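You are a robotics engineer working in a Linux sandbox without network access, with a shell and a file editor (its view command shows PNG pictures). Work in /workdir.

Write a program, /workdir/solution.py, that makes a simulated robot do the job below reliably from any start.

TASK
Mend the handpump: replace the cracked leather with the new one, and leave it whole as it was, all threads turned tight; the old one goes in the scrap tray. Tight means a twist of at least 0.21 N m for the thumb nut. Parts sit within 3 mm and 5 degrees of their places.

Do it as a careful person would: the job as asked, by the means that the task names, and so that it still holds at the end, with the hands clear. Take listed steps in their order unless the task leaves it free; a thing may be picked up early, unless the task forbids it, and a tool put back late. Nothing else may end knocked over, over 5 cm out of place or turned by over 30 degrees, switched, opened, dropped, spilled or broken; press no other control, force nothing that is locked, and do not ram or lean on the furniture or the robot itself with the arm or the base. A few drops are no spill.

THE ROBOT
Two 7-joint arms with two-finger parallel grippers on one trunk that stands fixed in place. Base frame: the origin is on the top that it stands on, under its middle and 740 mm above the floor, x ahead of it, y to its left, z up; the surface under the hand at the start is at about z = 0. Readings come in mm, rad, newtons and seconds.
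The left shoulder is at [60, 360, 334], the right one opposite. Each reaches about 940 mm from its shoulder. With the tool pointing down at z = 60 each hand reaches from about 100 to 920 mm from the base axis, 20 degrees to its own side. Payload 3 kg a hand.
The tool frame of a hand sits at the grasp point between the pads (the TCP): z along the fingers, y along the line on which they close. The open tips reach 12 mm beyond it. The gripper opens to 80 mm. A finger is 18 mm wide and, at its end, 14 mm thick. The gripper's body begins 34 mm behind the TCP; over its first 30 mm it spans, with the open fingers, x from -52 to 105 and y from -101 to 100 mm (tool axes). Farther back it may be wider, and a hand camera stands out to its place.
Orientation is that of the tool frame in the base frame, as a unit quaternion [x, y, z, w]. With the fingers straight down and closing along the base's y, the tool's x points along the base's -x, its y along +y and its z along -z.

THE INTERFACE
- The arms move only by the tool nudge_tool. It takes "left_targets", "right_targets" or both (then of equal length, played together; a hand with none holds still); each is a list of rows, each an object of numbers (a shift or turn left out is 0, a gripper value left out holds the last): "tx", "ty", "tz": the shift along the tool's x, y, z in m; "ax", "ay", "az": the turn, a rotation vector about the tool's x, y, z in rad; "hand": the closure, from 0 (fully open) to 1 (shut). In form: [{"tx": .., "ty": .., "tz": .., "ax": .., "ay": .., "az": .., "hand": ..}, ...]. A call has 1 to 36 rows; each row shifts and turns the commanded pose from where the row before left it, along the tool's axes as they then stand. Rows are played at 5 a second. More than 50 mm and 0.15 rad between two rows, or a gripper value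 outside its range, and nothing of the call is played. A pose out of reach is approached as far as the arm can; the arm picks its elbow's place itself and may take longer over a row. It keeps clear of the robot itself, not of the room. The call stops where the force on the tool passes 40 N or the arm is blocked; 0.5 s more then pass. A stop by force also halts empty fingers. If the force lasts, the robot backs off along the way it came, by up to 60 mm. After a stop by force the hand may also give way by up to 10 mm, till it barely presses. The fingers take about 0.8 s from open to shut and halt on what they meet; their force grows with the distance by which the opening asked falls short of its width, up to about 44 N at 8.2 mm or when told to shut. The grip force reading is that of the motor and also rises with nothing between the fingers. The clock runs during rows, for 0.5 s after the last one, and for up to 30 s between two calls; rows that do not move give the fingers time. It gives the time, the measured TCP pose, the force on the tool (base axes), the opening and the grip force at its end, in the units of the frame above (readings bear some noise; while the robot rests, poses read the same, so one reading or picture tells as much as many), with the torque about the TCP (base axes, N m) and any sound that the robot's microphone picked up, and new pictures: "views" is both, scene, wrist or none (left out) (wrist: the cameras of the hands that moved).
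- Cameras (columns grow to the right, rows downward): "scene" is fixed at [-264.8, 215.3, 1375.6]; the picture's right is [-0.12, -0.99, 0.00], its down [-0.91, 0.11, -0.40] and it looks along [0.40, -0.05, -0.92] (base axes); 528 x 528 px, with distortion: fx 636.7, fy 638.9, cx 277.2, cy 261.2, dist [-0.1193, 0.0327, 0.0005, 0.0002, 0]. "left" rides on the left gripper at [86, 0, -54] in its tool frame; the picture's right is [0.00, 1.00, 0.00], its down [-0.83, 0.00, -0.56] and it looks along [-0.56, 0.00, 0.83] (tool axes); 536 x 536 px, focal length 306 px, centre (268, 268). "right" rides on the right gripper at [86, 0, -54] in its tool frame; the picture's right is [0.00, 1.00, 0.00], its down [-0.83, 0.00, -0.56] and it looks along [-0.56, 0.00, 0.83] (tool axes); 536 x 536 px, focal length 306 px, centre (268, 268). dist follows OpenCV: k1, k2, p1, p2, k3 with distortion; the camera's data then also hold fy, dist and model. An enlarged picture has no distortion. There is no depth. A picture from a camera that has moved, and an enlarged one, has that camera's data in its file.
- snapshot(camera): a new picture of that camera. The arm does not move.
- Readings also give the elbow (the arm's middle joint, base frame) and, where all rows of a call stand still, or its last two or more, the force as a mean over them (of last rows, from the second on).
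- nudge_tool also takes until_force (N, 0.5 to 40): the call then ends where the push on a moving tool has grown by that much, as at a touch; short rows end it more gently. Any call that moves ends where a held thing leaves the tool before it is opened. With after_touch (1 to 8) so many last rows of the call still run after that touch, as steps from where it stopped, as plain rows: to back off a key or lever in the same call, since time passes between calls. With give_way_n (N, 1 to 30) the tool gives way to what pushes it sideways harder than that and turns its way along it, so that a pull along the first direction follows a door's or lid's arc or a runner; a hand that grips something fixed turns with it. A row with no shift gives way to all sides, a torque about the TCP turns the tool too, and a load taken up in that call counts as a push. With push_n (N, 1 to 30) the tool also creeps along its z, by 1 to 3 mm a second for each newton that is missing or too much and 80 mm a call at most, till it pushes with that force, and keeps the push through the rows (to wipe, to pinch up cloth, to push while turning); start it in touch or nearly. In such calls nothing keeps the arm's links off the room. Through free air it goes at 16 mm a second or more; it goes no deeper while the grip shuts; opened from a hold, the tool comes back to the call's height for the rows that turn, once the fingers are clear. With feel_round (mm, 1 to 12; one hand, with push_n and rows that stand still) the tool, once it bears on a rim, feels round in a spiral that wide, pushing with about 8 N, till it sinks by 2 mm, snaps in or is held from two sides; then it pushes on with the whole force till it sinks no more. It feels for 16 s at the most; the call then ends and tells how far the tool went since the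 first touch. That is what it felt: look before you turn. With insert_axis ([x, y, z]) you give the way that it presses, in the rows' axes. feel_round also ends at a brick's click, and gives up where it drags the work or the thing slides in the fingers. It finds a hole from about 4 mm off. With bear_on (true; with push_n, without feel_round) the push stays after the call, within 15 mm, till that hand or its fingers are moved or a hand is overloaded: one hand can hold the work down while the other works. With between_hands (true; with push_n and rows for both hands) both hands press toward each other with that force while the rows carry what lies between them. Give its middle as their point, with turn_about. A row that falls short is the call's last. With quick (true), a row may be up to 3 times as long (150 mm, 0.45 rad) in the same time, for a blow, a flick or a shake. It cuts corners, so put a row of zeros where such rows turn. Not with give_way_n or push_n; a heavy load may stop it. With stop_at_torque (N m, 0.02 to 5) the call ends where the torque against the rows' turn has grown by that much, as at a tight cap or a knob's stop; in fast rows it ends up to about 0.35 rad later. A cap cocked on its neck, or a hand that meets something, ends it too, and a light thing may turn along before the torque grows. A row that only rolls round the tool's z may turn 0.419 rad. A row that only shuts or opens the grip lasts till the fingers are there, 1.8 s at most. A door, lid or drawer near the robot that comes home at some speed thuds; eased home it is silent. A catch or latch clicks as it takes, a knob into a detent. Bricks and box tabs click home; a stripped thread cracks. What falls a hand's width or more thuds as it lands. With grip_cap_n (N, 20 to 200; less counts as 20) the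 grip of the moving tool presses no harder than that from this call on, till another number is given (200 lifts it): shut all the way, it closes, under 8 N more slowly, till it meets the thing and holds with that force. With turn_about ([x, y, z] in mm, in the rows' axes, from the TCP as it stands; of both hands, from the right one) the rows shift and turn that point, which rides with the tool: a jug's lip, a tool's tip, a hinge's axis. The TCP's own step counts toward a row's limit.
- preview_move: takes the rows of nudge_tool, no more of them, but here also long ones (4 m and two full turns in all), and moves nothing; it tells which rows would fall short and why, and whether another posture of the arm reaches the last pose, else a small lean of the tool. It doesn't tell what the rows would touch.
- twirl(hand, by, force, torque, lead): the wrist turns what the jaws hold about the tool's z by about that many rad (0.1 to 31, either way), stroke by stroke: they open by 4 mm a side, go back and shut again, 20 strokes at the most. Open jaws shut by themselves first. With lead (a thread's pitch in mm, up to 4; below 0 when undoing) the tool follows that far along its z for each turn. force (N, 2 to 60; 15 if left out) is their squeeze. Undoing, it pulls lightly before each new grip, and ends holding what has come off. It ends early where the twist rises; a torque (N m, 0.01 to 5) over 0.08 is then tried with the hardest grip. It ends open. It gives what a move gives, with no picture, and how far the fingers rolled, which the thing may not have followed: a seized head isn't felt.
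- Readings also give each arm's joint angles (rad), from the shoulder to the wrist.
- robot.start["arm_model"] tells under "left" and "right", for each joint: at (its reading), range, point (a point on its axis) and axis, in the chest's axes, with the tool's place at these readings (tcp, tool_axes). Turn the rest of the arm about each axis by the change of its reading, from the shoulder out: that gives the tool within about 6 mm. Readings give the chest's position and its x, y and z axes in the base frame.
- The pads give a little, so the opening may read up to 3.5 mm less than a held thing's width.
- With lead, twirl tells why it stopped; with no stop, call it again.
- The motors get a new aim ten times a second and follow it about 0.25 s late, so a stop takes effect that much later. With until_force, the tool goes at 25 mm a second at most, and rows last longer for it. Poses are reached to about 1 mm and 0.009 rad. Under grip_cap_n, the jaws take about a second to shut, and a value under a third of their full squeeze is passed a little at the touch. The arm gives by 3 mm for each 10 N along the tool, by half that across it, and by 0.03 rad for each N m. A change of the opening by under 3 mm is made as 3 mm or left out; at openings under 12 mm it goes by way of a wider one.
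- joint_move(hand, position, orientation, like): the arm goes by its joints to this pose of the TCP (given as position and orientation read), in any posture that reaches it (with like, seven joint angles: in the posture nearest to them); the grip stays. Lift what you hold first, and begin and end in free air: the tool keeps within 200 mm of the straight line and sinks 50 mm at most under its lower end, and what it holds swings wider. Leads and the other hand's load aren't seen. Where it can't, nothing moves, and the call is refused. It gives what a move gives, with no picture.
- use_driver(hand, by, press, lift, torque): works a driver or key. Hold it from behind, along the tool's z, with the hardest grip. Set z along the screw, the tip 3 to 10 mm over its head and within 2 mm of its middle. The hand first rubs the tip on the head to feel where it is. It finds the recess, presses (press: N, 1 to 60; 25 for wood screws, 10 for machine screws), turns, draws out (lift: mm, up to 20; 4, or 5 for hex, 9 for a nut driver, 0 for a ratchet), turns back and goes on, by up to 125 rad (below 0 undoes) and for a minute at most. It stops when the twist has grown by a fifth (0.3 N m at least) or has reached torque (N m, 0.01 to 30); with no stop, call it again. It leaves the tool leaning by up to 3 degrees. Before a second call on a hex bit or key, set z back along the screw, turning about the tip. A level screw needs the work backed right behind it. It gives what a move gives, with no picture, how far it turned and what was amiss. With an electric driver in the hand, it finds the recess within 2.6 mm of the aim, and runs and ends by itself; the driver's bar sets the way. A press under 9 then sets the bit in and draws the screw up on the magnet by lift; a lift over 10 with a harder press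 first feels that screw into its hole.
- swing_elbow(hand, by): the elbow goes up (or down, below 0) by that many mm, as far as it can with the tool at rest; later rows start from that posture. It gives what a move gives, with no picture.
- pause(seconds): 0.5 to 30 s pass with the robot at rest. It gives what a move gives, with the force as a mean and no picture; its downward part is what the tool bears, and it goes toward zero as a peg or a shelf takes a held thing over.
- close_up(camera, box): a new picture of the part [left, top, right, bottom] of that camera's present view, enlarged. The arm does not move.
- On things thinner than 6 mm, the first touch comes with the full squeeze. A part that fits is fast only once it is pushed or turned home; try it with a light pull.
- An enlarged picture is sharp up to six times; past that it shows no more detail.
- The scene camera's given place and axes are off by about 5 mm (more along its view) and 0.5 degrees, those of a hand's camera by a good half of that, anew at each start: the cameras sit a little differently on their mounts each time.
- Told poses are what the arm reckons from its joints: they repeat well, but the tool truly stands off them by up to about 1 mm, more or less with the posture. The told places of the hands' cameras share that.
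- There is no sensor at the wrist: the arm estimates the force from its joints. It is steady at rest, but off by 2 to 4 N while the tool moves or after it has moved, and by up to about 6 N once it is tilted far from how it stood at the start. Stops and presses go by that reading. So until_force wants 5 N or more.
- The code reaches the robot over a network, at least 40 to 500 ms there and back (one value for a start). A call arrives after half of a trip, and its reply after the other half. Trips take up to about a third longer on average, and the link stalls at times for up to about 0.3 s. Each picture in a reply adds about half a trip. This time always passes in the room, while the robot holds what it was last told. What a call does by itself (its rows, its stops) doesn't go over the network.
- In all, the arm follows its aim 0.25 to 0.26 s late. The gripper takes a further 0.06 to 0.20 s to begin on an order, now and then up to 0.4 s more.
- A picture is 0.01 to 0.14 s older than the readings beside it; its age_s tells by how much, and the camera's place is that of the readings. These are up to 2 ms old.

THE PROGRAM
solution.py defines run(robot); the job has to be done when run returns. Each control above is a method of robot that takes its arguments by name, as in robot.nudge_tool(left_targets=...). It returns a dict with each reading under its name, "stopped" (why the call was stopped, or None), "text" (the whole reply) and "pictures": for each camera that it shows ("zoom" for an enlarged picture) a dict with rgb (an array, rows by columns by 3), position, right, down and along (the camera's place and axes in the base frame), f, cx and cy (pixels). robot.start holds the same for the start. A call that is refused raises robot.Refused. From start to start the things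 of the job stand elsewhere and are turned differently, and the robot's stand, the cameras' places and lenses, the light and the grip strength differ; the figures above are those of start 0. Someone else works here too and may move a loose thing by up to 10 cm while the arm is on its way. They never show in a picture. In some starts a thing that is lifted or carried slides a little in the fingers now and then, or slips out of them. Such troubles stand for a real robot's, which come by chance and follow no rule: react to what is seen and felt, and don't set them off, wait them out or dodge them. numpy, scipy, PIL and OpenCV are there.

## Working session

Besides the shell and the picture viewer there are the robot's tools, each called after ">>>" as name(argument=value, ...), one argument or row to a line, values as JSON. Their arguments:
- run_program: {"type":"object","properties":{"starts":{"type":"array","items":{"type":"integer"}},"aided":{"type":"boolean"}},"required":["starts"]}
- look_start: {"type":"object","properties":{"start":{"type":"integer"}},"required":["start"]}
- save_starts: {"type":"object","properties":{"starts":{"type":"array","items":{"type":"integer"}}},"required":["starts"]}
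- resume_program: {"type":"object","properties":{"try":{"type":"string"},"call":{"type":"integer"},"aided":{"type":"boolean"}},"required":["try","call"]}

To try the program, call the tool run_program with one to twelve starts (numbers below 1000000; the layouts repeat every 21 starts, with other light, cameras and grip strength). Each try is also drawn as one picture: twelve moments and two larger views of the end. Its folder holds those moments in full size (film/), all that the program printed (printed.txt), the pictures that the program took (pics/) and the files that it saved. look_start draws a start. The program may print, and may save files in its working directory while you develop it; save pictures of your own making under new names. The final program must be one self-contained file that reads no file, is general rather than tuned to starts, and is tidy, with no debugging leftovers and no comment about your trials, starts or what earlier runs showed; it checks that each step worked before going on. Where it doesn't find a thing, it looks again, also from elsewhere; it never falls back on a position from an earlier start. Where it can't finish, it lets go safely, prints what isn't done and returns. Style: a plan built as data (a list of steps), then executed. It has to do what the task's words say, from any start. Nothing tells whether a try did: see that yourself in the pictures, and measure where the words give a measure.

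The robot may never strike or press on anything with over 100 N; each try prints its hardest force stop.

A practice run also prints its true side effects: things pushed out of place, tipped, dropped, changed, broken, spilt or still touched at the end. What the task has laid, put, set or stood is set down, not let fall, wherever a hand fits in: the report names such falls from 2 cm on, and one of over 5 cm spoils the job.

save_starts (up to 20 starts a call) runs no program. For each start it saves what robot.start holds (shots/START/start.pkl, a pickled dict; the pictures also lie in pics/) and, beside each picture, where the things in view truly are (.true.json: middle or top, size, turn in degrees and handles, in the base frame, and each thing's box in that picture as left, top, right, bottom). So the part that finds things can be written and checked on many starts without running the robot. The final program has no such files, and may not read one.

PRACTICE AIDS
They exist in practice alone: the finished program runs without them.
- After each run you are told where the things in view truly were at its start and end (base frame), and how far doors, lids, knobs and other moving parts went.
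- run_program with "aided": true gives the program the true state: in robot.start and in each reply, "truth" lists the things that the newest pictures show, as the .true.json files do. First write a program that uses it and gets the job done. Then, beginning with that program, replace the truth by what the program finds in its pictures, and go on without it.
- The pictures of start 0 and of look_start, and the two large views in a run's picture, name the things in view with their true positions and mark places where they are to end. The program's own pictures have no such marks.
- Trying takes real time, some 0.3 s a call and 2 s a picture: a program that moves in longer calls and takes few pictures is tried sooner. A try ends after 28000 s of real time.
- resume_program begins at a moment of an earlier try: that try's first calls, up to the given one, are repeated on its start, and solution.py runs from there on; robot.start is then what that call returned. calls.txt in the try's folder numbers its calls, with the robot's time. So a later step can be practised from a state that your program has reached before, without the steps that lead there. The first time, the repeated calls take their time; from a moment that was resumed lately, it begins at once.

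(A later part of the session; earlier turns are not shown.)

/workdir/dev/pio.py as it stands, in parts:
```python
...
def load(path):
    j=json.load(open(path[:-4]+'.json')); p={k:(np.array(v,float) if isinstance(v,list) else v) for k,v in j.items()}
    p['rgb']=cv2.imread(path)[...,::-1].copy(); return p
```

```bash
cd /workdir; cat src/a_geometry.py src/b_edges.py src/c_vision.py
```

```text
"""Mend the handpump.

Both thumb nuts are undone and laid on the bench, the pump is lifted off, the cracked leather goes
to the scrap tray and the new one onto the studs; then the pump and the nuts go back and the nuts
are turned tight.  Lengths are in mm and angles in degrees, except joint angles (rad).

A pose is a 4 x 4 matrix.  A stance is a pose of the tool whose jaws close level, written as
(x, y, z, azimuth, lean): the tool's x points to the azimuth, and the wrist leans that way.
"""
import itertools
from collections import namedtuple

import cv2
import numpy as np
from scipy.spatial.transform import Rotation

UP = np.array([0., 0., 1.])
SIDES = ('left', 'right')


class Trouble(Exception):
    """An attempt did not work out."""


# ---------------------------------------------------------------------------------------- geometry

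def unit(v):
    return np.asarray(v, float) / np.linalg.norm(v, axis=-1, keepdims=True)


def wrap(angle):
    return (angle + 180.) % 360. - 180.


def heading(angle):
    return np.array([np.cos(np.radians(angle)), np.sin(np.radians(angle)), 0.])


def turn(axis, angle):
    return Rotation.from_euler(axis, angle, degrees=True).as_matrix()


def pose(place=(0, 0, 0), axes=np.eye(3)):
    T = np.eye(4)
    T[:3, :3], T[:3, 3] = axes, place
    return T


def level(x, y, z, yaw=0.):
    return pose((x, y, z), turn('z', yaw))


def inverse(T):
    return pose(-T[:3, :3].T @ T[:3, 3], T[:3, :3].T)


def apply(T, points):
    return np.asarray(points, float) @ T[:3, :3].T + T[:3, 3]


def yaw_of(T):
    return np.degrees(np.arctan2(T[1, 0], T[0, 0]))


def tilt_of(T):
    return np.degrees(np.arccos(np.clip(T[2, 2], -1, 1)))


def apart(A, B):
    """Distance and angle between two poses."""
    angle = Rotation.from_matrix(A[:3, :3].T @ B[:3, :3]).magnitude()
    return np.linalg.norm(A[:3, 3] - B[:3, 3]), np.degrees(angle)


def stance(place, azimuth, lean):
    return np.array([*place, azimuth, lean], float)


def tool_pose(s):
    return pose(s[:3], turn('z', s[3]) @ turn('y', s[4]) @ np.diag([1., -1., -1.]))


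def stance_of(T, near=0.):
    azimuth = near + wrap(np.degrees(np.arctan2(T[0, 1], -T[1, 1])) - near)
    return stance(T[:3, 3], azimuth, np.degrees(np.arctan2(-T[:3, 2] @ heading(azimuth), -T[2, 2])))


def shifted(s, by):
    return s + np.r_[by, 0., 0.]


def backed(s, distance):
    return shifted(s, -distance * tool_pose(s)[:3, 2])


def dense(way, step=20., swing=8.):
    """The stances of a way at most `step` and `swing` apart."""
    out = [way[0]]
    for a, b in zip(way, way[1:]):
        n = int(np.ceil(max(np.linalg.norm((b - a)[:3]) / step, np.linalg.norm((b - a)[3:]) / swing, 1e-3)))
        out += list(np.linspace(a, b, n + 1)[1:])
    return out


# A solid is a rectangle with round corners, drawn out along its z and swollen on all sides.
Solid = namedtuple('Solid', 'pose half corner swell')


def block(low, high, corner=0., axes=np.eye(3)):
    low, high = np.array(low, float), np.array(high, float)
    return Solid(pose((low + high) / 2, axes), (high - low) / 2, corner, 0.)


def post(x, y, radius, low, high):
    return block((x - radius, y - radius, low), (x + radius, y + radius, high), radius)


def rod(a, b, radius):
    a, b = np.array(a, float), np.array(b, float)
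    axes = Rotation.align_vectors([unit(b - a)], [UP])[0].as_matrix()
    return Solid(pose((a + b) / 2, axes), np.array([radius, radius, np.linalg.norm(b - a) / 2]), radius, 0.)


def ball(centre, radius):
    return Solid(pose(centre), np.zeros(3), 0., radius)


def placed(T, solids, swell=0.):
    return [Solid(T @ s.pose, s.half, s.corner, s.swell + swell) for s in solids]


class Solids:
    """Distances from many points to the nearest of many solids."""

    def __init__(self, solids):
        poses = np.array([s.pose for s in solids], np.float32)
        self.axes = poses[:, :3, :3].transpose(1, 2, 0).reshape(3, -1)
        self.shift = np.einsum('ki,kij->jk', poses[:, :3, 3], poses[:, :3, :3]).reshape(-1)
        self.corner = np.array([s.corner for s in solids], np.float32)
        self.swell = np.array([s.swell for s in solids], np.float32)
        self.core = np.array([s.half - [s.corner, s.corner, 0] for s in solids], np.float32).T

    def distance(self, points):
        local = points.reshape(-1, 3).astype(np.float32) @ self.axes - self.shift
        out = np.maximum(np.abs(local).reshape(len(local), 3, -1) - self.core, 0) ** 2
        side = np.maximum(np.sqrt(out[:, 0] + out[:, 1]) - self.corner, 0)
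        return (np.sqrt(side ** 2 + out[:, 2]) - self.swell).min(1).reshape(points.shape[:-1])

    def hide(self, points, eye):
        """Which points lie behind a solid, seen from `eye`."""
        reach = np.linalg.norm(eye - points, axis=1)
        rays, gone = unit(eye - points), np.ones(len(points))
        hidden = np.zeros(len(points), bool)
        for _ in range(48):
            going = np.flatnonzero(~hidden & (gone < reach - 4))
            if not len(going):
                break
            free = self.distance(points[going] + gone[going, None] * rays[going])
            hidden[going] = free <= 0
            gone[going] += np.maximum(free, 1.5 + gone[going] / 30)
        return hidden


# ------------------------------------------------------------------------------ edges of the things

# An edge is a table of rows: point, tangent, outward direction, tone.  The tone says how the
# channels of a picture change on the way out, and how much any change at all counts.
DARK, LIGHT, WARM, BRASS, RED, ANY = range(6)
TONES = np.array([[6, 0, 0, 0], [-6, 0, 0, 0], [0, -9, -9, .25], [0, 0, -14, .5], [0, -10, 0, 0], [0, 0, 0, 1.]])
ANY_TONE = np.array([5., 14., 14.])


def edge_rows(points, tangents, outward, tone):
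    points = np.asarray(points, float)
    return np.c_[points, np.broadcast_to(tangents, points.shape), np.broadcast_to(outward, points.shape),
                 np.full(len(points), tone)]


def segment(a, b, outward, tone, count=8):
    return edge_rows(np.linspace(a, b, count), unit(np.subtract(b, a)), unit(outward), tone)


def circle(x, y, radius, count, start=0., end=360.):
    """An outline: points and outward normals in the plane z = 0."""
    normals = np.array([heading(a) for a in start + (np.arange(count) + .5) * (end - start) / count])
    return [x, y, 0] + radius * normals, normals


def hull(discs, spacing):
    """The outline of a belt laid anticlockwise round discs (x, y, radius)."""
    def bearing(a, b):
        return np.degrees(np.arctan2(b[1] - a[1], b[0] - a[0]) - np.arccos((a[2] - b[2]) / np.hypot(b[0] - a[0], b[1] - a[1])))
    parts = []
    for before, a, b in zip(np.roll(discs, 1, 0), discs, np.roll(discs, -1, 0)):
        end = bearing(a, b)
        sweep = (end - bearing(before, a)) % 360
        parts.append(circle(*a, max(1, int(np.radians(sweep) * a[2] / spacing * 1.5)), end - sweep, end))
        ends = [[d[0], d[1], 0] + d[2] * heading(end) for d in (a, b)]
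        line = np.linspace(*ends, int(np.linalg.norm(ends[1] - ends[0]) / spacing) + 2)[1:-1]
        parts.append((line, np.broadcast_to(heading(end), line.shape)))
    return tuple(np.concatenate(p) for p in zip(*parts))


def rectangle(x, y, corner, spacing):
    return hull([(i * (x - corner), j * (y - corner), corner) for i, j in ((1, 1), (-1, 1), (-1, -1), (1, -1))], spacing)


def rim(outline, z, tone, way=1.):
    """An outline at the top (way 1) or the bottom (way -1) of a thing."""
    points, normals = outline
    return edge_rows(points + z * UP, np.cross(UP, normals), unit(normals + way * UP), tone)


def silhouette(outline, low, high, eye, tone, ends=(True, True)):
    """The rims that bound an upright prism as seen from `eye`."""
    near = ((eye - outline[0]) * outline[1]).sum(1) > 0
    bottom, top = rim(outline, low, tone, -1.), rim(outline, high, tone)
    return np.r_[bottom[(near if eye[2] > low else ~near) & ends[0]], top[(~near if eye[2] > high else near) & ends[1]]]


def flanks(a, b, radius, eye, tone, count=6):
    """The two straight outlines of a cylinder from a to b."""
    a, b = np.array(a, float), np.array(b, float)
    axis = unit(b - a)
    sight = eye - a - ((eye - a) @ axis) * axis
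    k = radius / np.linalg.norm(sight)
    if k > .8:
        return np.zeros((0, 10))
    normals = [k * unit(sight) + s * np.sqrt(1 - k * k) * np.cross(axis, unit(sight)) for s in (1, -1)]
    return np.concatenate([segment(a + radius * n, b + radius * n, n, tone, count) for n in normals])


# ------------------------------------------------------------------------------------------ vision

def bilinear(image, uv):
    uv = (uv - .5).astype(np.float32)
    return cv2.remap(image, uv[..., 0], uv[..., 1], cv2.INTER_LINEAR, borderMode=cv2.BORDER_REPLICATE)


class View:
    """A picture with its camera; the channels are log brightness, redness and yellowness."""

    def __init__(self, picture, camera=None, gain=np.ones(3)):
        self.camera = told_camera(picture) if camera is None else camera
        self.eye = self.camera[:3, 3]
        self.f, self.centre = picture['f'], np.array([picture['cx'], picture['cy']])
        self.rgb = picture['rgb'].astype(np.float32) * gain.astype(np.float32)
        self.size = np.array(self.rgb.shape[1::-1])
        r, g, b = cv2.split(cv2.GaussianBlur(self.rgb, (0, 0), .8))
        total = r + g + b + 30
        self.channels = np.dstack([np.log(total), (r - g) / total, (g - b) / total])

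    def project(self, points):
        local = (points - self.eye) @ self.camera[:3, :3]
        return self.centre + self.f * local[..., :2] / np.maximum(local[..., 2:], 1.)

    def inside(self, uv, border=3.):
        return ((uv > border) & (uv < self.size - border)).all(-1)


def told_camera(picture):
    axes = np.array([picture['right'], picture['down'], picture['along']], float).T
    return pose(picture['position'], Rotation.from_matrix(axes).as_matrix())


def nudged(T, change):
    """The pose shifted along, and turned (in degrees) about, its own axes."""
    return T @ pose(change[:3], Rotation.from_rotvec(change[3:], degrees=True).as_matrix())


class Probe:
    """The edges of a thing that one view should show, each with a line of pixels across it."""

    def __init__(self, view, edges, T, screens=None):
        rows = edges(apply(inverse(T), view.eye))
        points = apply(T, rows[:, :3])
        keep = view.inside(view.project(points))
        if screens is not None:
            keep &= ~screens.hide(apply(T, rows[:, :3] + 2.5 * rows[:, 6:9]), view.eye)
        self.view, self.rows = view, rows[keep]
        self.pixels = view.f / np.linalg.norm(points[keep] - view.eye, axis=1)

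    def scan(self, T, reach, step):
        """Edge strength at offsets (pixels) across each edge, and how the edges move with the pose."""
        def at(pose_, shift=0.):
            return self.view.project(apply(pose_, self.rows[:, :3] + shift))
        uv = at(T)
        along = unit(at(T, .2 * self.rows[:, 3:6]) - uv + 1e-9)
        across = along[:, ::-1] * [1, -1]
        across *= np.where(((at(T, .2 * self.rows[:, 6:9]) - uv) * across).sum(1) < 0, -1, 1)[:, None]
        moves = np.stack([((at(nudged(T, .05 * e)) - uv) * across).sum(1) / .05 for e in np.eye(6)], 1)
        span = max(1, int(round(1.5 / step)))
        offsets = np.arange(-int(reach / step) - span, int(reach / step) + span + 1) * step
        line = uv[:, None] + offsets[:, None] * across[:, None]
        profile = sum(bilinear(self.view.channels, line + k * along[:, None]) for k in (-2, -1, 0, 1, 2)) / 5
        rise = profile[:, 2 * span:] - profile[:, :-2 * span]
        tone = TONES[self.rows[:, 9].astype(int)]
        signed = np.einsum('nsc,nc->ns', rise, tone[:, :3])
        strength = np.maximum(signed + tone[:, 3:] * np.linalg.norm(rise * ANY_TONE, axis=2), 0)
        return offsets[span:-span], strength * self.view.inside(line[:, span:-span], 1), moves


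def capture(probes, T, spans):
    """The pose within +-spans whose edges fall best on those in the pictures."""
    free = np.flatnonzero(spans)
    cells = max(4, int(round(9000 ** (1 / len(free)) / 2)))
    cells = min(cells, 20)
    grid = np.zeros(((2 * cells + 1) ** len(free), 6), np.float32)
    grid[:, free] = list(itertools.product(*[np.linspace(-spans[i], spans[i], 2 * cells + 1) for i in free]))
    score = -.01 * ((grid[:, free] / spans[free]) ** 2).sum(1)
    count = sum(len(p.rows) for p in probes)
    for probe in probes:
        moves = probe.scan(T, 1, 1.)[2]
        reach = min(np.percentile(np.abs(moves) @ spans, 90), 160) + 2
        offsets, strength, _ = probe.scan(T, reach, 1.)
        width = int(max(1., .3 * reach / cells)) * 2 + 1
        soft = cv2.dilate(np.tanh(strength).astype(np.float32), np.ones((1, width)))
        index = np.clip(np.rint(grid @ moves.T.astype(np.float32) - offsets[0]), 0, len(offsets) - 1).astype(int)
        score += soft[np.arange(len(soft)), index].sum(1) / count
    return nudged(T, grid[score.argmax()].astype(float))


Fit = namedtuple('Fit', 'pose share count error')


def fit(views, edges, guess, spans, slack, screens=None):
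    """Refine a pose by the thing's edges.

    `spans` is how far to search and `slack` how far the pose may be expected to stray, both as
    three shifts and three turns in the thing's axes.  The result tells what share of the edges in
    sight was found, and the standard error of each of the six.
    """
    T, spans, slack = guess, np.array(spans, float), np.array(slack, float)

    def probes_at(T):
        probes = [Probe(v, edges, T, screens and screens(T, v)) for v in views]
        return [p for p in probes if len(p.rows)]
    for shrink in ((1., .3) if spans.any() else ()):
        probes = probes_at(T)
        if probes:
            T = capture(probes, T, spans * shrink)
    probes = probes_at(T)
    if sum(len(p.rows) for p in probes) < 12:
        return Fit(T, 0., 0, np.full(6, np.inf))
    for window in (1.2, 1.2, .8, .6, .4, .4, .3, .3):
        found = [nearest_edges(p, T, window) for p in probes]
        miss, moves, weight = (np.concatenate(part) for part in zip(*found))
        stray = inverse(guess) @ T
        stray = np.r_[stray[:3, 3], Rotation.from_matrix(stray[:3, :3]).as_rotvec(degrees=True)]
        normal = moves.T @ (moves * weight[:, None]) + np.diag(slack ** -2)
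        T = nudged(T, np.linalg.solve(normal, moves.T @ (weight * miss) - stray / slack ** 2))
    return Fit(T, np.mean(weight > 0), int(np.sum(weight > 0)), np.sqrt(np.diag(np.linalg.inv(normal))))


def nearest_edges(probe, T, window):
    """Per edge point: the miss in pixels, its change with the pose, and its weight."""
    tolerance = 1.2 + window * probe.pixels
    offsets, strength, moves = probe.scan(T, tolerance.max() + 2, .5)
    low, mid, high = strength[:, :-2], strength[:, 1:-1], strength[:, 2:]
    nearness = np.maximum(1 - (offsets[1:-1] / tolerance[:, None]) ** 2, 0)
    merit = ((mid >= low) & (mid > high) & (mid > .35)) * mid * nearness
    pick = np.arange(len(mid)), merit.argmax(1)
    bend = np.minimum(low[pick] - 2 * mid[pick] + high[pick], -1e-6)
    miss = offsets[1:-1][pick[1]] + .25 * np.clip((low[pick] - high[pick]) / bend, -1, 1)
    noise = np.hypot(.6, .25 * probe.pixels)
    return miss, moves, (merit[pick] > 0) * np.tanh(mid[pick]) * nearness[pick] ** 2 / noise ** 2
```

```bash
cd /workdir; for f in dev/kin.py dev/geo.py dev/reach.py dev/lib0.py dev/fingercal.py dev/ortho.py dev/ov.py dev/pio.py dev/mont.py dev/exp3.py dev/exp4.py dev/exp6.py; do echo "#### $f"; cat $f; done
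```

```text
#### dev/kin.py
import numpy as np
from scipy.spatial.transform import Rotation as Rot
UP = np.array([0., 0., 1.])
def unit(v):
    return np.asarray(v, float) / np.linalg.norm(v)
def spin(deg):
    return Rot.from_euler('z', deg, degrees=True).as_matrix()
def frame(az, lean=0.):
    return spin(az) @ Rot.from_euler('y', lean, degrees=True).as_matrix() @ np.diag([1., -1., -1.])

def hand_balls():
    b = [(x, y, -46, 12) for x in (-9, 9) for y in np.linspace(-89, 89, 13)]
    b += [(0, y, z, 25) for y in np.linspace(-77, 77, 7) for z in (-62, -80)]
    b += [(x, y, z, 8) for x in (-44, -30) for y in (-11, 0, 11) for z in (-50, -64)]
    b += [(0, 0, -95, 33), (0, 0, -130, 48), (60, 0, -127, 28), (55, 0, -82, 14)]
    b += [(88, y, -54, 21) for y in (-6, 6)]
    return np.array(b, float)

class Chain:
    def __init__(self, start, side):
        m = start['arm_model'][side]
        chest = np.array(start['chest position'])
        self.q0 = np.array(m['at'])
        self.lo, self.hi = np.array(m['range']).T
        self.pt = np.array(m['point']) + chest
        self.ax = np.array([unit(a) for a in m['axis']])
        self.tcp = np.array(m['tcp']) + chest
        self.R0 = Rot.from_matrix(np.array(m['tool_axes']).T).as_matrix()
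        self.K = np.array([np.cross(np.eye(3), a) for a in self.ax])
        self.K2 = self.K @ self.K
        P, s = self.pt, (1 if side == 'right' else -1)
        u, w = unit(P[2] - P[1]), self.ax[4] * np.sign(self.ax[4] @ (P[4] - P[3]))
        s2, s4, s6, tz = self.ax[1], self.ax[3], s * self.ax[5], self.R0[:, 2]
        j7 = P[6] + tz * ((P[5] - P[6]) @ tz)
        balls = [(0, P[0] + k * s2, 58) for k in (-70, 0, 70)]
        balls += [(1, P[1] + k * u, 60) for k in (110, 170)] + [(2, P[1] + k * u, 60) for k in (220, 265)]
        balls += [(2, P[3] + k * s4, 57) for k in (-55, 0, 55)]
        balls += [(3, P[4] - k * w, 58) for k in (320, 280, 230)]
        balls += [(4, P[4] - a * w + b * s6, r) for a, b, r in
                  ((185, 40, 48), (140, 75, 34), (100, 82, 34), (55, 82, 40), (0, 80, 50), (0, 35, 50))]
        balls += [(5, P[5] - 5 * s6, 50), (5, (P[5] + j7) / 2, 48)] + [(5, j7 + k * tz, 48) for k in (-35, 0, 35)]
        self.n_arm = len(balls)
        balls += [(6, self.tcp + self.R0 @ b[:3], b[3]) for b in hand_balls()]
        self.link = np.array([b[0] for b in balls])
        self.centre = np.array([b[1] for b in balls])
        self.radius = np.array([b[2] for b in balls], float)

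    def links(self, q):
        d = np.atleast_2d(q) - self.q0
        R, t = np.tile(np.eye(3), (len(d), 1, 1)), np.zeros((len(d), 3))
        Rs, ts = [], []
        for i in range(7):
            E = np.eye(3) + np.sin(d[:, i, None, None]) * self.K[i] + (1 - np.cos(d[:, i, None, None])) * self.K2[i]
            R1 = R @ E
            t = t + (R - R1) @ self.pt[i]
            R = R1
            Rs.append(R), ts.append(t)
        return np.stack(Rs, 1), np.stack(ts, 1)

    def pose(self, q):
        R, t = self.links(q)
        return R[:, 6] @ self.tcp + t[:, 6], R[:, 6] @ self.R0

    def balls(self, q):
        R, t = self.links(q)
        return np.einsum('nbij,bj->nbi', R[:, self.link], self.centre) + t[:, self.link]

    def jac(self, q):
        Rs, ts = self.links(q)
        at, axes = np.einsum('nkij,kj->nki', Rs, self.pt) + ts, np.einsum('nkij,kj->nki', Rs, self.ax)
        p, R = Rs[:, 6] @ self.tcp + ts[:, 6], Rs[:, 6] @ self.R0
        J = np.concatenate([np.cross(axes, p[:, None] - at) / 250, axes], 2).transpose(0, 2, 1)
        return p, R, J

    def solve(self, q, p1, R1, rounds=4, margin=0.0):
        q = np.atleast_2d(q).copy()
        for i in range(rounds + 1):
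            p, R, J = self.jac(q)
            e = np.concatenate([(p1 - p) / 250, Rot.from_matrix(R1 @ R.transpose(0, 2, 1)).as_rotvec()], 1)
            if i == rounds:
                return q, np.linalg.norm(e, axis=1)
            JT = J.transpose(0, 2, 1)
            dq = (JT @ np.linalg.solve(J @ JT + 1e-4 * np.eye(6), e[..., None]))[..., 0]
            dq *= np.minimum(1, 0.5 / (np.abs(dq).max(1, keepdims=True) + 1e-9))
            q = np.clip(q + dq, self.lo + margin, self.hi - margin)
#### dev/geo.py
from kin import *
def pose(p, R=None):
    T = np.eye(4); T[:3, 3] = p
    if R is not None: T[:3, :3] = R
    return T
def flat(x, y, z, yaw): return pose([x, y, z], spin(yaw))
def block(lo, hi, r=0., R=None):
    lo, hi = np.array(lo, float), np.array(hi, float)
    return (pose((lo + hi) / 2, R), (hi - lo) / 2, r)
def post(x, y, r, z0, z1): return block((x - r, y - r, z0), (x + r, y + r, z1), r)
def rod(a, b, r):
    a, b = np.array(a, float), np.array(b, float)
    R = Rot.align_vectors([unit(b - a)], [UP])[0].as_matrix()
    return (pose((a + b) / 2, R), np.array([r, r, np.linalg.norm(b - a) / 2]), r)
def placed(T, solids): return [(T @ S, h, r) for S, h, r in solids]
def plate(z0, z1): return [block((-78, -16, z0), (78, 16, z1), 16), block((-50, -24, z0), (50, 24, z1), 16), post(0, 0, 30, z0, z1)]
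BASE = [block((-100, -60, 0), (100, 60, 28)), post(0, 0, 25, 24, 62), post(-62, 0, 4, 70, 95), post(62, 0, 4, 70, 95)] + plate(60, 70)
PUMP = plate(0, 5) + [post(0, 0, 23, 5, 98), post(0, 0, 27, 96, 118), rod((0, 8, 115), (0, 8, 143), 14), rod((0, -8, 139), (0, 54, 149), 5),
        rod((0, 50, 148), (0, 101, 157), 9), rod((0, 0, 86), (0, -72, 86), 9), rod((0, -66, 90), (0, -73, 60), 9)]
LEATHER = plate(0, 4) + [post(0, 0, 11, 4, 22)]
NUT = [post(0, 0, 14, 0, 21)]
TRAY = [block((-100, -55, 0), (100, 55, 4))] + [block((-100, s * 52 - 3, 0), (100, s * 52 + 3, 32)) for s in (-1, 1)] + [block((s * 97 - 3, -55, 0), (s * 97 + 3, 55, 32)) for s in (-1, 1)]
LEAFLET = [(pose((0, -29, 132), Rot.from_euler('x', -27, degrees=True).as_matrix()), np.array([210, 3, 149.]), 0), block((-210, -25, 0), (210, 97, 130))]
MAST = [post(0, 0, 46, 0, 85), block((-100, -26, 84), (74, 26, 110)), rod((-8, 0, 100), (-190, 0, 860), 20), block((-260, -110, 800), (-50, 110, 1000))]
def foot(s): return [block((-95, s * 360 - 97, 0), (134, s * 360 + 97, 25), 45), block((-85, s * 360 - 80, 0), (128, s * 360 + 80, 90), 55), post(60, s * 360, 62, 0, 300)]
def room(T): return placed(T, [block((-2000, -2000, -500), (2000, 2000, 0)), block((620, -2000, 0), (1500, 2000, 2000)), block((-2000, 495, 0), (2000, 1500, 2000))])
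class Solids:
    def __init__(self, solids):
        T = np.array([s[0] for s in solids], np.float32)
        self.n = len(T)
        self.R = T[:, :3, :3].transpose(1, 2, 0).reshape(3, -1)
        self.t = np.einsum('ki,kij->jk', T[:, :3, 3], T[:, :3, :3]).reshape(-1)
        self.r = np.array([s[2] for s in solids], np.float32)
        self.h = np.array([s[1] for s in solids], np.float32).T - np.outer([1, 1, 0], self.r).astype(np.float32)
    def each(self, P):
        d = np.abs(P.reshape(-1, 3).astype(np.float32) @ self.R - self.t).reshape(-1, 3, self.n) - self.h
        o = np.maximum(d, 0)
        side = np.sqrt(o[:, 0] ** 2 + o[:, 1] ** 2) - self.r
        return np.sqrt(np.maximum(side, 0) ** 2 + o[:, 2] ** 2).reshape(*P.shape[:-1], self.n)
    def distance(self, P): return self.each(P).min(-1)
#### dev/reach.py
import sys,pickle,json,time,re; sys.path.insert(0,'dev')
from geo import *
np.set_printoptions(precision=2,suppress=True,linewidth=200)
def layout(i):
    from ortho import truth
    th=truth(i); x,y,_=th['brass pump']['centre']; x-=11
    extra={1:(185,143,-94),9:(289,223,-69),19:(228,203,-57)}
    f=lambda t:flat(*t['centre'][:2],0,t['yaw'])
    tray=f(th['scrap tray']) if 'scrap tray' in th else flat(*extra[i%21][:2],0,extra[i%21][2])
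    return dict(base=flat(x,y,0,-90),tray=tray,new=f(th['new leather']),leaflet=f(th['pump leaflet']))
def gap(c,q,W,own):
    B=c.balls(q); g=(W.distance(B[:,3:])-c.radius[3:]).min(1)
    far=c.link>=4
    g2=(own.distance(B[:,far])-c.radius[far]).min(1)
    a=np.where(c.link<=1)[0]; b=np.where(c.link>=4)[0][2:]
    g3=(np.linalg.norm(B[:,a,None]-B[:,None,b],axis=-1)-c.radius[a,None]-c.radius[None,b]).min((1,2))
    return g,np.minimum(g2,g3)
if __name__=='__main__':
  rng=np.random.default_rng(0)
  for i in (0,1,2,4,10,7,6,17,16,15):
    s=pickle.load(open(f'shots/{i}/start.pkl','rb')); Ly=layout(i); T=Ly['base']
    sol=room(T)+placed(T,BASE)[:2]+placed(T@pose((0,0,74)),PUMP)+placed(Ly['tray'],TRAY)+placed(Ly['leaflet'],LEAFLET)+MAST
    print('---',i,T[:2,3],Ly['leaflet'][:2,3])
    for sg in (1,-1):
        n=T[:3,3]+[0,62*sg,96.5]
        for side in ('left','right'):
            c=Chain(s,side); k=1 if side=='left' else -1; W=Solids(sol+foot(-k)); own=Solids(foot(k)); out=[]
            for lean in (25,30,35,45,55):
                azs=sg*90+np.arange(-100,101,5.); hb=hand_balls()
                hg=np.array([(W.distance(n+hb[:,:3]@frame(a,lean).T)-hb[:,3]).min() for a in azs])
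                azs=azs[hg>4]
                if len(azs)<3: continue
                best=(0,)
                for m in (len(azs)//4,len(azs)//2,3*len(azs)//4):
                    q,e=c.solve(rng.uniform(c.lo,c.hi,(60,7)),n,frame(azs[m],lean),30,0.1); q=q[e<1e-3]
                    if not len(q): continue
                    ends=[];qe=[]
                    for d in (-1,1):
                        qq=q.copy(); ok=np.ones(len(q),bool); cnt=np.zeros(len(q)); ql=q.copy()
                        for a in azs[m::d]:
                            q2,e=c.solve(qq,n,frame(a,lean),3,0.04); g,gs=gap(c,q2,W,own)
                            ok&=(e<1e-3)&(g>4)&(gs>0)&(np.abs(q2-qq).max(1)<0.3); cnt+=ok; qq=q2; ql[ok]=q2[ok]
                            if not ok.any(): break
                        ends.append(cnt); qe.append(ql)
                    r=(ends[0]+ends[1]-2)*5; j=r.argmax()
                    if r[j]>best[0]: best=(int(r[j]),lean,int(azs[m]-(ends[0][j]-1)*5),int(azs[m]+(ends[1][j]-1)*5))
                out.append(best)
            print('nut',sg,side,out)
#### dev/lib0.py
import numpy as np, cv2, pickle
from scipy.spatial.transform import Rotation as Rot
np.set_printoptions(precision=2,suppress=True,linewidth=200)
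def frame(az,tilt=0):
    """tool x points to azimuth az (deg); wrist leans toward az by tilt"""
    return (Rot.from_euler('z',az,degrees=True)*Rot.from_euler('y',tilt,degrees=True)).as_matrix()@np.diag([1.,-1,-1])
class Arm:
    def __init__(s,robot,side):
        s.r=robot; s.side=side; s.last=robot.start; s.sync()
    def sync(s):
        s.p=s.mp.copy(); s.R=s.mR.copy()
    @property
    def mp(s): return np.array(s.last[s.side+'_position'],float)
    @property
    def mR(s): return Rot.from_quat(s.last[s.side+'_orientation']).as_matrix()
    def g(s,k): return np.array(s.last[s.side+'_'+k])
    def rows(s,way,step=40,turn=0.14):
        p,R=s.p,s.R; out=[]
        for w in way:
            p1=p if w[0] is None else np.array(w[0],float); R1=R if w[1] is None else w[1]
            rv=Rot.from_matrix(R.T@R1).as_rotvec()
            n=max(1,int(np.ceil(max(np.linalg.norm(p1-p)/step,np.linalg.norm(rv)/turn)-1e-6)))
            for i in range(n):
                Ri=R@Rot.from_rotvec(rv*i/n).as_matrix(); t=Ri.T@(p1-p)/n/1000
                row=dict(zip(['tx','ty','tz','ax','ay','az'],map(float,[*t,*(rv/n)])))
                if len(w)>2 and w[2] is not None: row['hand']=float(np.clip(1-w[2]/80,0,1))
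                out.append(row)
            p,R=p1,R1
        return out,p,R
    def go(s,way,step=40,turn=0.14,tag='',**kw):
        rows,p,R=s.rows(way,step,turn)
        for i in range(0,len(rows),36):
            s.last=s.r.nudge_tool(**{s.side+'_targets':rows[i:i+36]},**kw)
            if s.last['stopped']: break
        s.p,s.R=p,R
        if tag is not None: s.show(tag)
        if s.last['stopped']: s.sync()
        return s.last
    def show(s,tag=''):
        extra=[l for l in s.last['text'].split('\n') if not l.startswith(('left_','right_','chest','time'))]
        print(tag,s.side[0],'t',s.last['time'],'p',s.mp,'err',s.mp-s.p,'rerr',np.degrees(Rot.from_matrix(s.mR@s.R.T).as_rotvec()),'az %.1f'%np.degrees(np.arctan2(s.mR[0,1],-s.mR[1,1])),'F',s.g('wrist_force'),'T',s.g('wrist_torque'),'w',s.g('gripper_width'),s.g('grasp_force'),(s.last['stopped'] or '')[:75],[e for e in extra if not e.startswith(('stopped','left joints','right joints'))])
#### dev/fingercal.py
import sys,pickle,glob; sys.path.insert(0,'dev')
exec(open('src/a_geometry.py').read()); exec(open('src/b_edges.py').read()); exec(open('src/c_vision.py').read())
np.set_printoptions(precision=2,suppress=True,linewidth=200)
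def fe(P,w=80):
    X,Z1,Z0,Y1,Y2,Y3,Y4=P
    out=[]
    for s in (1,-1):
        h=w/2
        out+= [segment((X,s*(h+1.5),Z1),(X,s*(h+6.5),Z1),(1,0,1),ANY),
               segment((X,s*(h+Y1),Z1-2),(X,s*(h+Y2),Z0+3),(0,s,0),DARK,12),
               segment((X-2,s*(h+Y3),Z0),(-X+2,s*(h+Y4),Z0),(0,s,0),DARK,12),
               segment((-X,s*(h+1.5),Z0),(-X,s*(h+6),Z0),(-1,0,-1),ANY)]
    return np.concatenate(out)
data=[]
for i in range(40):
    s=pickle.load(open(f'shots/{i}/start.pkl','rb'))
    for side in SIDES:
        T=pose(s[side+'_position'],Rotation.from_quat(s[side+'_orientation']).as_matrix())
        data.append((View(s['pictures'][side]),T,s[side+'_gripper_width'],s['pictures'][side]['f']))
print(sorted(set(round(d[3]) for d in data)))
M=np.array([inverse(d[1])@d[0].camera for d in data]); print(M.mean(0).round(4),M.std(0).round(4))
v,T,w,_=data[2]
def onx(u,vv,X):
    c=inverse(T)@v.camera; d=c[:3,:3]@np.r_[(np.array([u/3.5,340+vv/3.5])-v.centre)/v.f,1]; return c[:3,3]+d*(X-c[0,3])/d[0]
print([onx(*a) for a in ((380,76,9),(490,78,9),(292,234,9),(415,234,9),(370,349,-9),(466,346,-9),(318,75,9),(205,238,9),(0,385,10),(185,565,-10),(90,480,10))])
P=np.array([9,12,-6,7.7,7.7,7,7.])
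for it in range(4):
    R=[];E=[];ms=[]
    for v,T,w,_ in data:
        f=fit([v],lambda e:fe(P),T,[5,5,5,0,0,0],[3,3,3,.25,.25,.25]); d=inverse(T)@f.pose
        R.append(np.r_[d[:3,3],Rotation.from_matrix(d[:3,:3]).as_rotvec(degrees=True),f.share])
        pr=Probe(v,lambda e:fe(P),f.pose); m,mv,wt=nearest_edges(pr,f.pose,.5); m[wt==0]=np.nan; ms.append(m)
    R=np.array(R); print(P,'mean',R.mean(0),'sd',R.std(0),'minshare',np.sort(R[:,6])[:5]); mm=np.nanmedian(ms,0); print(mm.reshape(2,-1)); break
#### dev/ortho.py
import sys,pickle,cv2,json; sys.path.insert(0,'dev')
from ov import *
def truth(i):
    th={}
    for k in (i%21,i%21+21):
        if k>39: continue
        for c in ['scene','left','right']:
            for t in json.load(open(f'shots/{k}/pics/000_{c}.true.json'))['things']: th[t['name']]=t
    return th
if __name__=='__main__':
    ims=[]
    for i in (0,1,2,4,12,17):
        s=pickle.load(open(f'shots/{i}/start.pkl','rb')); p=s['pictures']['scene']
        xs=np.arange(850,-250,-2.6); ys=np.arange(750,-750,-2.6); X,Y=np.meshgrid(xs,ys,indexing='ij')
        uv,_=proj(p,np.c_[X.ravel(),Y.ravel(),0*X.ravel()]); uv=uv.reshape(*X.shape,2).astype(np.float32)
        im=cv2.remap(p['rgb'][...,::-1].copy(),uv[...,0],uv[...,1],cv2.INTER_LINEAR)
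        for x in range(-200,900,200): cv2.line(im,(0,int((850-x)/2.6)),(999,int((850-x)/2.6)),(0,255,255),1); cv2.putText(im,str(x),(0,int((850-x)/2.6)),0,0.4,(0,255,0))
        for y in range(-600,700,200): cv2.line(im,(int((750-y)/2.6),0),(int((750-y)/2.6),999),(0,255,255),1); cv2.putText(im,str(y),(int((750-y)/2.6),12),0,0.4,(0,255,0))
        cv2.putText(im,str(i)+str(truth(i)['cracked leather']['centre'] if 'cracked leather' in truth(i) else ''),(5,415),0,0.5,(0,255,0))
        ims.append(im)
    cv2.imwrite('dev/v.jpg',np.vstack([np.hstack(ims[:2]),np.hstack(ims[2:4]),np.hstack(ims[4:])]))
    for i in range(21):
        t=truth(i); print(i,[(k[:9],v['centre'][:2],v['yaw']) for k,v in t.items() if k in('scrap tray',)])
#### dev/ov.py
import sys,pickle,cv2; sys.path.insert(0,'dev')
from kin import *
def proj(p,X):
    d=np.atleast_2d(X)-p['position']; z=d@p['along']; x=d@p['right']/z; y=d@p['down']/z
    r=x*x+y*y; D=p.get('dist',[0,0]); k=1+D[0]*r+D[1]*r*r
    return np.c_[p['cx']+p['f']*x*k,p['cy']+p.get('fy',p['f'])*y*k],p['f']/z
def box(im,p,lo,hi,K,col=(0,255,255)):
    c=np.array([[x,y,z] for x in (lo[0],hi[0]) for y in (lo[1],hi[1]) for z in (lo[2],hi[2])],float)
    for i in range(8):
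        for b in (1,2,4):
            if not i&b:
                uv,_=proj(p,np.linspace(c[i],c[i|b],12)); cv2.polylines(im,[(uv*K).astype(np.int32)],False,col,1)
if __name__=='__main__':
    ims=[]
    for i in (3,14,4,13):
        s=pickle.load(open(f'shots/{i}/start.pkl','rb')); p=s['pictures']['scene']; K=1.4
        im=cv2.resize(p['rgb'][...,::-1],None,fx=K,fy=K,interpolation=cv2.INTER_CUBIC)
        for side in ('left','right'):
            c=Chain(s,side); B=c.balls(c.q0)[0]; uv,k=proj(p,B)
            for a,kk,r in zip(uv,k,c.radius):
                if kk>0 and r>20 and abs(a).max()<900: cv2.circle(im,tuple((a*K).astype(int)),int(r*kk*K),(0,255,0),1)
        box(im,p,(-14,-14,100),(14,14,600),K); box(im,p,(-95,-24,85),(70,24,105),K); box(im,p,(-45,-45,0),(45,45,45),K)
        box(im,p,(60-155,-455,0),(132,-265,25),K);box(im,p,(60-155,265,0),(132,455,25),K)
        ims.append(im)
    cv2.imwrite('dev/v.jpg',np.vstack([np.hstack(ims[:2]),np.hstack(ims[2:])]))
    s=pickle.load(open(f'shots/0/start.pkl','rb')); c=Chain(s,'right')
    p,R=c.pose([0.716, 0.126, 0.445, 2.674, 1.147, 0.513, -2.393]); print(p,Rot.from_matrix(R).as_quat())
#### dev/pio.py
import json,numpy as np,cv2
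def load(path):
    j=json.load(open(path[:-4]+'.json')); p={k:(np.array(v,float) if isinstance(v,list) else v) for k,v in j.items()}
    p['rgb']=cv2.imread(path)[...,::-1].copy(); return p
#### dev/mont.py
import sys
from PIL import Image, ImageDraw
out=sys.argv[1]; cols=int(sys.argv[2]); S=int(sys.argv[3]); fs=sys.argv[4:]
rows=(len(fs)+cols-1)//cols
im=Image.new('RGB',(cols*S,rows*S))
for i,f in enumerate(fs):
    a=Image.open(f).convert('RGB'); k=S/max(a.size); a=a.resize((int(a.size[0]*k),int(a.size[1]*k)),Image.LANCZOS)
    ImageDraw.Draw(a).text((3,3),'/'.join(f.split('/')[-3:]).replace('/pics',''),fill=(255,255,0))
    im.paste(a,((i%cols)*S,(i//cols)*S))
im.save(out,quality=90)
#### dev/exp3.py
def run(robot):
    R=Arm(robot,'right')
    n=np.array([186.,18,96.5])
    a0,a1,t=262,312,30
    R.go([([400,0,380],frame(200)),(n+[0,-60,280],frame(270),40)],tag=None)
    R.go([(n+[0,-30,60],frame(a0,t))],views='wrist'); print(R.g('joint angles'))
    R.go([(n,frame(a0,t))],step=10,until_force=8,views='wrist')
    for i in range(45):
        R.go([(None,None,0)],tag='shut' if i<3 else None)
        if i<2:
            for a in np.linspace(a0,a1,6)[1:]: R.go([(None,frame(a,t))],turn=0.05,tag='turn')
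        else:
            R.go([(None,frame(a,t)) for a in np.linspace(a0,a1,8)[1:]],tag='turn')
        z0=R.mp[2]
        r=R.go([(R.p+[0,0,3],None),(None,None),(None,None)],tag=None,views='wrist' if i%4==0 else 'none')
        print(i,'pull dz %.1f'%(R.mp[2]-z0),R.g('wrist_force'),R.g('joint angles'),[(x['centre'],x['yaw'],x['tilt']) for x in r.get('truth',[]) if x['name']=='thumb nut' and x['centre'][1]<50])
        if R.mp[2]-z0>2.2 and R.g('wrist_force')[2]>-4:
            R.go([(R.p+[0,0,8],None)],step=2,until_force=8,tag='lift')
            if not R.last['stopped']: break
        n[2]=z0
        R.go([(n,None),(None,None,40)]+[(None,frame(a,t)) for a in np.linspace(a1,a0,8)[1:]],tag=None)
    R.go([(R.p+[0,0,20],None)],step=4,until_force=8,tag='lift',views='both')
    print(R.last['truth'])
    robot.close_up(camera='right',box=[168,280,368,480])
#### dev/exp4.py
import time
def run(robot):
    R=Arm(robot,'right'); T0=time.time()
    n=np.array([186.,18,96.5])
    a0,a1,t=258,322,30
    R.go([(n+[0,0,6],frame(a1,t))],step=10,tag='over',views='wrist')
    R.go([(n+[0,0,-12],None)],step=1,until_force=7,tag='down',views='wrist')
    def tr(r): return [(x['centre'],x['yaw'],x['tilt']) for x in r.get('truth',[]) if x['name']=='thumb nut' and x['centre'][1]<50]
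    print(tr(R.last))
    R.p[:2]=n[:2]; R.R=frame(a1,t)
    R.go([(R.p+[0,0,-2],None)],tag='press')
    z=R.p[2]
    for i in range(40):
        if i: R.go([([186,18,101-5*i/34],None),(None,None,0)],tag=None)
        if i<31:
            R.go([(None,frame(a,t)) for a in np.linspace(a1,a0,10)[1:]],tag='turn' if i<3 else None)
        else:
            for a in np.linspace(a1,a0,9)[1:]:
                R.go([(None,frame(a,t))],turn=0.05,tag=None)
                print(i,a,'T',R.g('wrist_torque'),'lag',np.degrees(Rot.from_matrix(R.mR@R.R.T).as_rotvec()),R.last.get('sound'),R.last['stopped'],R.g('gripper_width'))
        if i<4:
            R.go([(R.p+[0,0,5 if i==0 else 3],None),(None,None),(None,None)],tag='pull',views='wrist'); print(tr(R.last))
            R.go([(R.p+[0,0,-3],None)],tag=None)
        tight=abs(R.g('wrist_torque')[2])>0.6
        r=R.go([(None,None,40)]+[(None,frame(a,t)) for a in np.linspace(a0,a1,10)[1:]],tag=None,views='wrist' if i>29 or i<2 else 'none')
        if i>29 or i<2: print(i,tr(r))
        if tight: break
    print(R.last['text'],time.time()-T0)
#### dev/exp6.py
def run(robot):
    L=Arm(robot,'left'); R=Arm(robot,'right')
    def z(A,X,s):
        p=A.last['pictures'][A.side]; d=np.array(X)-p['position']; k=p['f']/(d@p['along']); u=268+k*d@p['right']; v=268+k*d@p['down']; h=max(45,s*k)
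        robot.close_up(camera=A.side,box=[int(max(0,u-h)),int(max(0,v-h)),int(min(536,u+h)),int(min(536,v+h))])
    def jm(A,p,F,like=None):
        t=A.last['time']
        kw={} if like is None else {'like':like}
        A.last=robot.joint_move(hand=A.side,position=list(map(float,p)),orientation=list(map(float,Rot.from_matrix(F).as_quat())),**kw)
        A.p=np.array(p,float); A.R=F; A.show('jm'); print(A.g('joint angles'),like)
    jm(R,[290,-170,400],frame(180,-25),[0.21,-0.6,0.26,2.42,0.31,1.72,0.38])
    jm(R,[290,-170,400],frame(180,-25),[-0.3,-0.6,0.7,2.42,0.5,1.72,0.3])
    jm(R,[290,-170,380],frame(180,-25),[-0.3,-0.6,0.7,2.42,0.5,1.72,0.3])
    R.go([([290,30,300],frame(180,-25))],views='wrist'); z(R,[186,30,50],120)
    R.go([([280,-120,300],frame(200,-20))],views='wrist'); z(R,[186,30,150],130); z(R,[255,-247,10],90)
    R.go([([290,-230,150],frame(180,-20))],views='wrist'); z(R,[255,-247,10],90)
    R.go([([230,-130,160],frame(280,25))],views='wrist')
    R.go([([230,-130,300],frame(280,25))],views='wrist')
    L.go([([420,240,250],frame(180,-25))],views='wrist'); z(L,[360,238,10],120)
    L.go([([330,200,250],frame(100,0)),([260,150,170],frame(50,30))],views='wrist'); print(L.g('joint angles'))
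```

```bash
cd /workdir; ls runs/009_start4/pics runs/008_start1/pics runs/008_start1 shots/0 pics | head -100; cat shots/0/../../pics/*0*scene*.true.json 2>/dev/null | head -50; python3 - <<'E'
import pickle
s=pickle.load(open('/workdir/shots/0/start.pkl','rb'))
print(s.keys()); print(s['arm_model']['right']); print({k:(v if k!='rgb' else v.shape) for k,v in s['pictures']['left'].items()})
E
```

```text
pics:

runs/008_start1:
calls.txt
film
film.png
log.pkl
pics
printed.txt
solution.py

runs/008_start1/pics:
000_left.json
000_left.png
000_right.json
000_right.png
000_scene.json
000_scene.png
002_left.json
002_left.png
002_right.json
002_right.png
003_left.json
003_left.png
003_right.json
003_right.png

runs/009_start4/pics:
000_left.json
000_left.png
000_right.json
000_right.png
000_scene.json
000_scene.png
004_right.json
004_right.png
006_zoom.json
006_zoom.png
007_right.json
007_right.png
008_zoom.json
008_zoom.png
009_zoom.json
009_zoom.png
010_right.json
010_right.png
011_zoom.json
011_zoom.png
012_right.json
012_right.png
014_right.json
014_right.png
015_left.json
015_left.png
016_zoom.json
016_zoom.png
017_left.json
017_left.png

shots/0:
pics
start.pkl
dict_keys(['stopped', 'text', 'time', 'left_position', 'left_orientation', 'left_wrist_force', 'left_wrist_torque', 'left_gripper_width', 'left_grasp_force', 'left_joint angles', 'left_elbow', 'right_position', 'right_orientation', 'right_wrist_force', 'right_wrist_torque', 'right_gripper_width', 'right_grasp_force', 'right_joint angles', 'right_elbow', 'chest position', 'chest axes', 'pictures', 'arm_model'])
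{'at': [-0.10524, 0.4222, 1.00531, 1.75249, -0.38362, 1.17949, 1.01089], 'range': [[-2.86234, 2.86234], [-1.72788, 1.72788], [-2.86234, 2.86234], [0.10472, 3.03687], [-2.86234, 2.86234], [-0.57596, 3.12414], [-3.64774, 2.07694]], 'point': [[60.0, -360.0, 0.0], [60.0, -360.0, 0.0], [188.8, -373.6, 288.3], [236.2, -308.6, 270.2], [466.6, 0.4, 194.7], [466.6, 0.4, 194.7], [513.4, 75.0, 87.8]], 'axis': [[0.0, 0.0, 1.0], [0.105, 0.9945, 0.0], [0.4075, -0.043, 0.9122], [-0.7097, 0.6137, 0.346], [0.4917, 0.7832, -0.3807], [-0.847, 0.5316, -0.0002], [0.0006, 0.0006, -1.0]], 'slides': [False, False, False, False, False, False, False], 'tcp': [513.5, 75.1, -12.2], 'tool_axes': [[-1.0, 0.0006, -0.0006], [0.0006, 1.0, 0.0006], [0.0006, 0.0006, -1.0]]}
{'position': array([302.3, 466.3, 471.7]), 'right': array([-3.e-04,  1.e+00, -1.e-04]), 'down': array([8.269e-01, 3.000e-04, 5.622e-01]), 'along': array([ 0.5623, -0.    , -0.8269]), 'f': 306.1, 'cx': 268.0, 'cy': 268.0, 'age_s': 0.039, 'rgb': (536, 536, 3)}
```

```bash
cd /workdir; mkdir -p dev/keep; cp -r runs/008_start* runs/009_start4 dev/keep/; P=runs/009_start4/pics; python3 dev/mont.py dev/v.jpg 4 450 $P/004_right.png $P/006_zoom.png $P/007_right.png $P/008_zoom.png $P/009_zoom.png $P/010_right.png $P/011_zoom.png $P/012_right.png $P/014_right.png $P/015_left.png $P/016_zoom.png $P/017_left.png
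```

```text
(no output)
```

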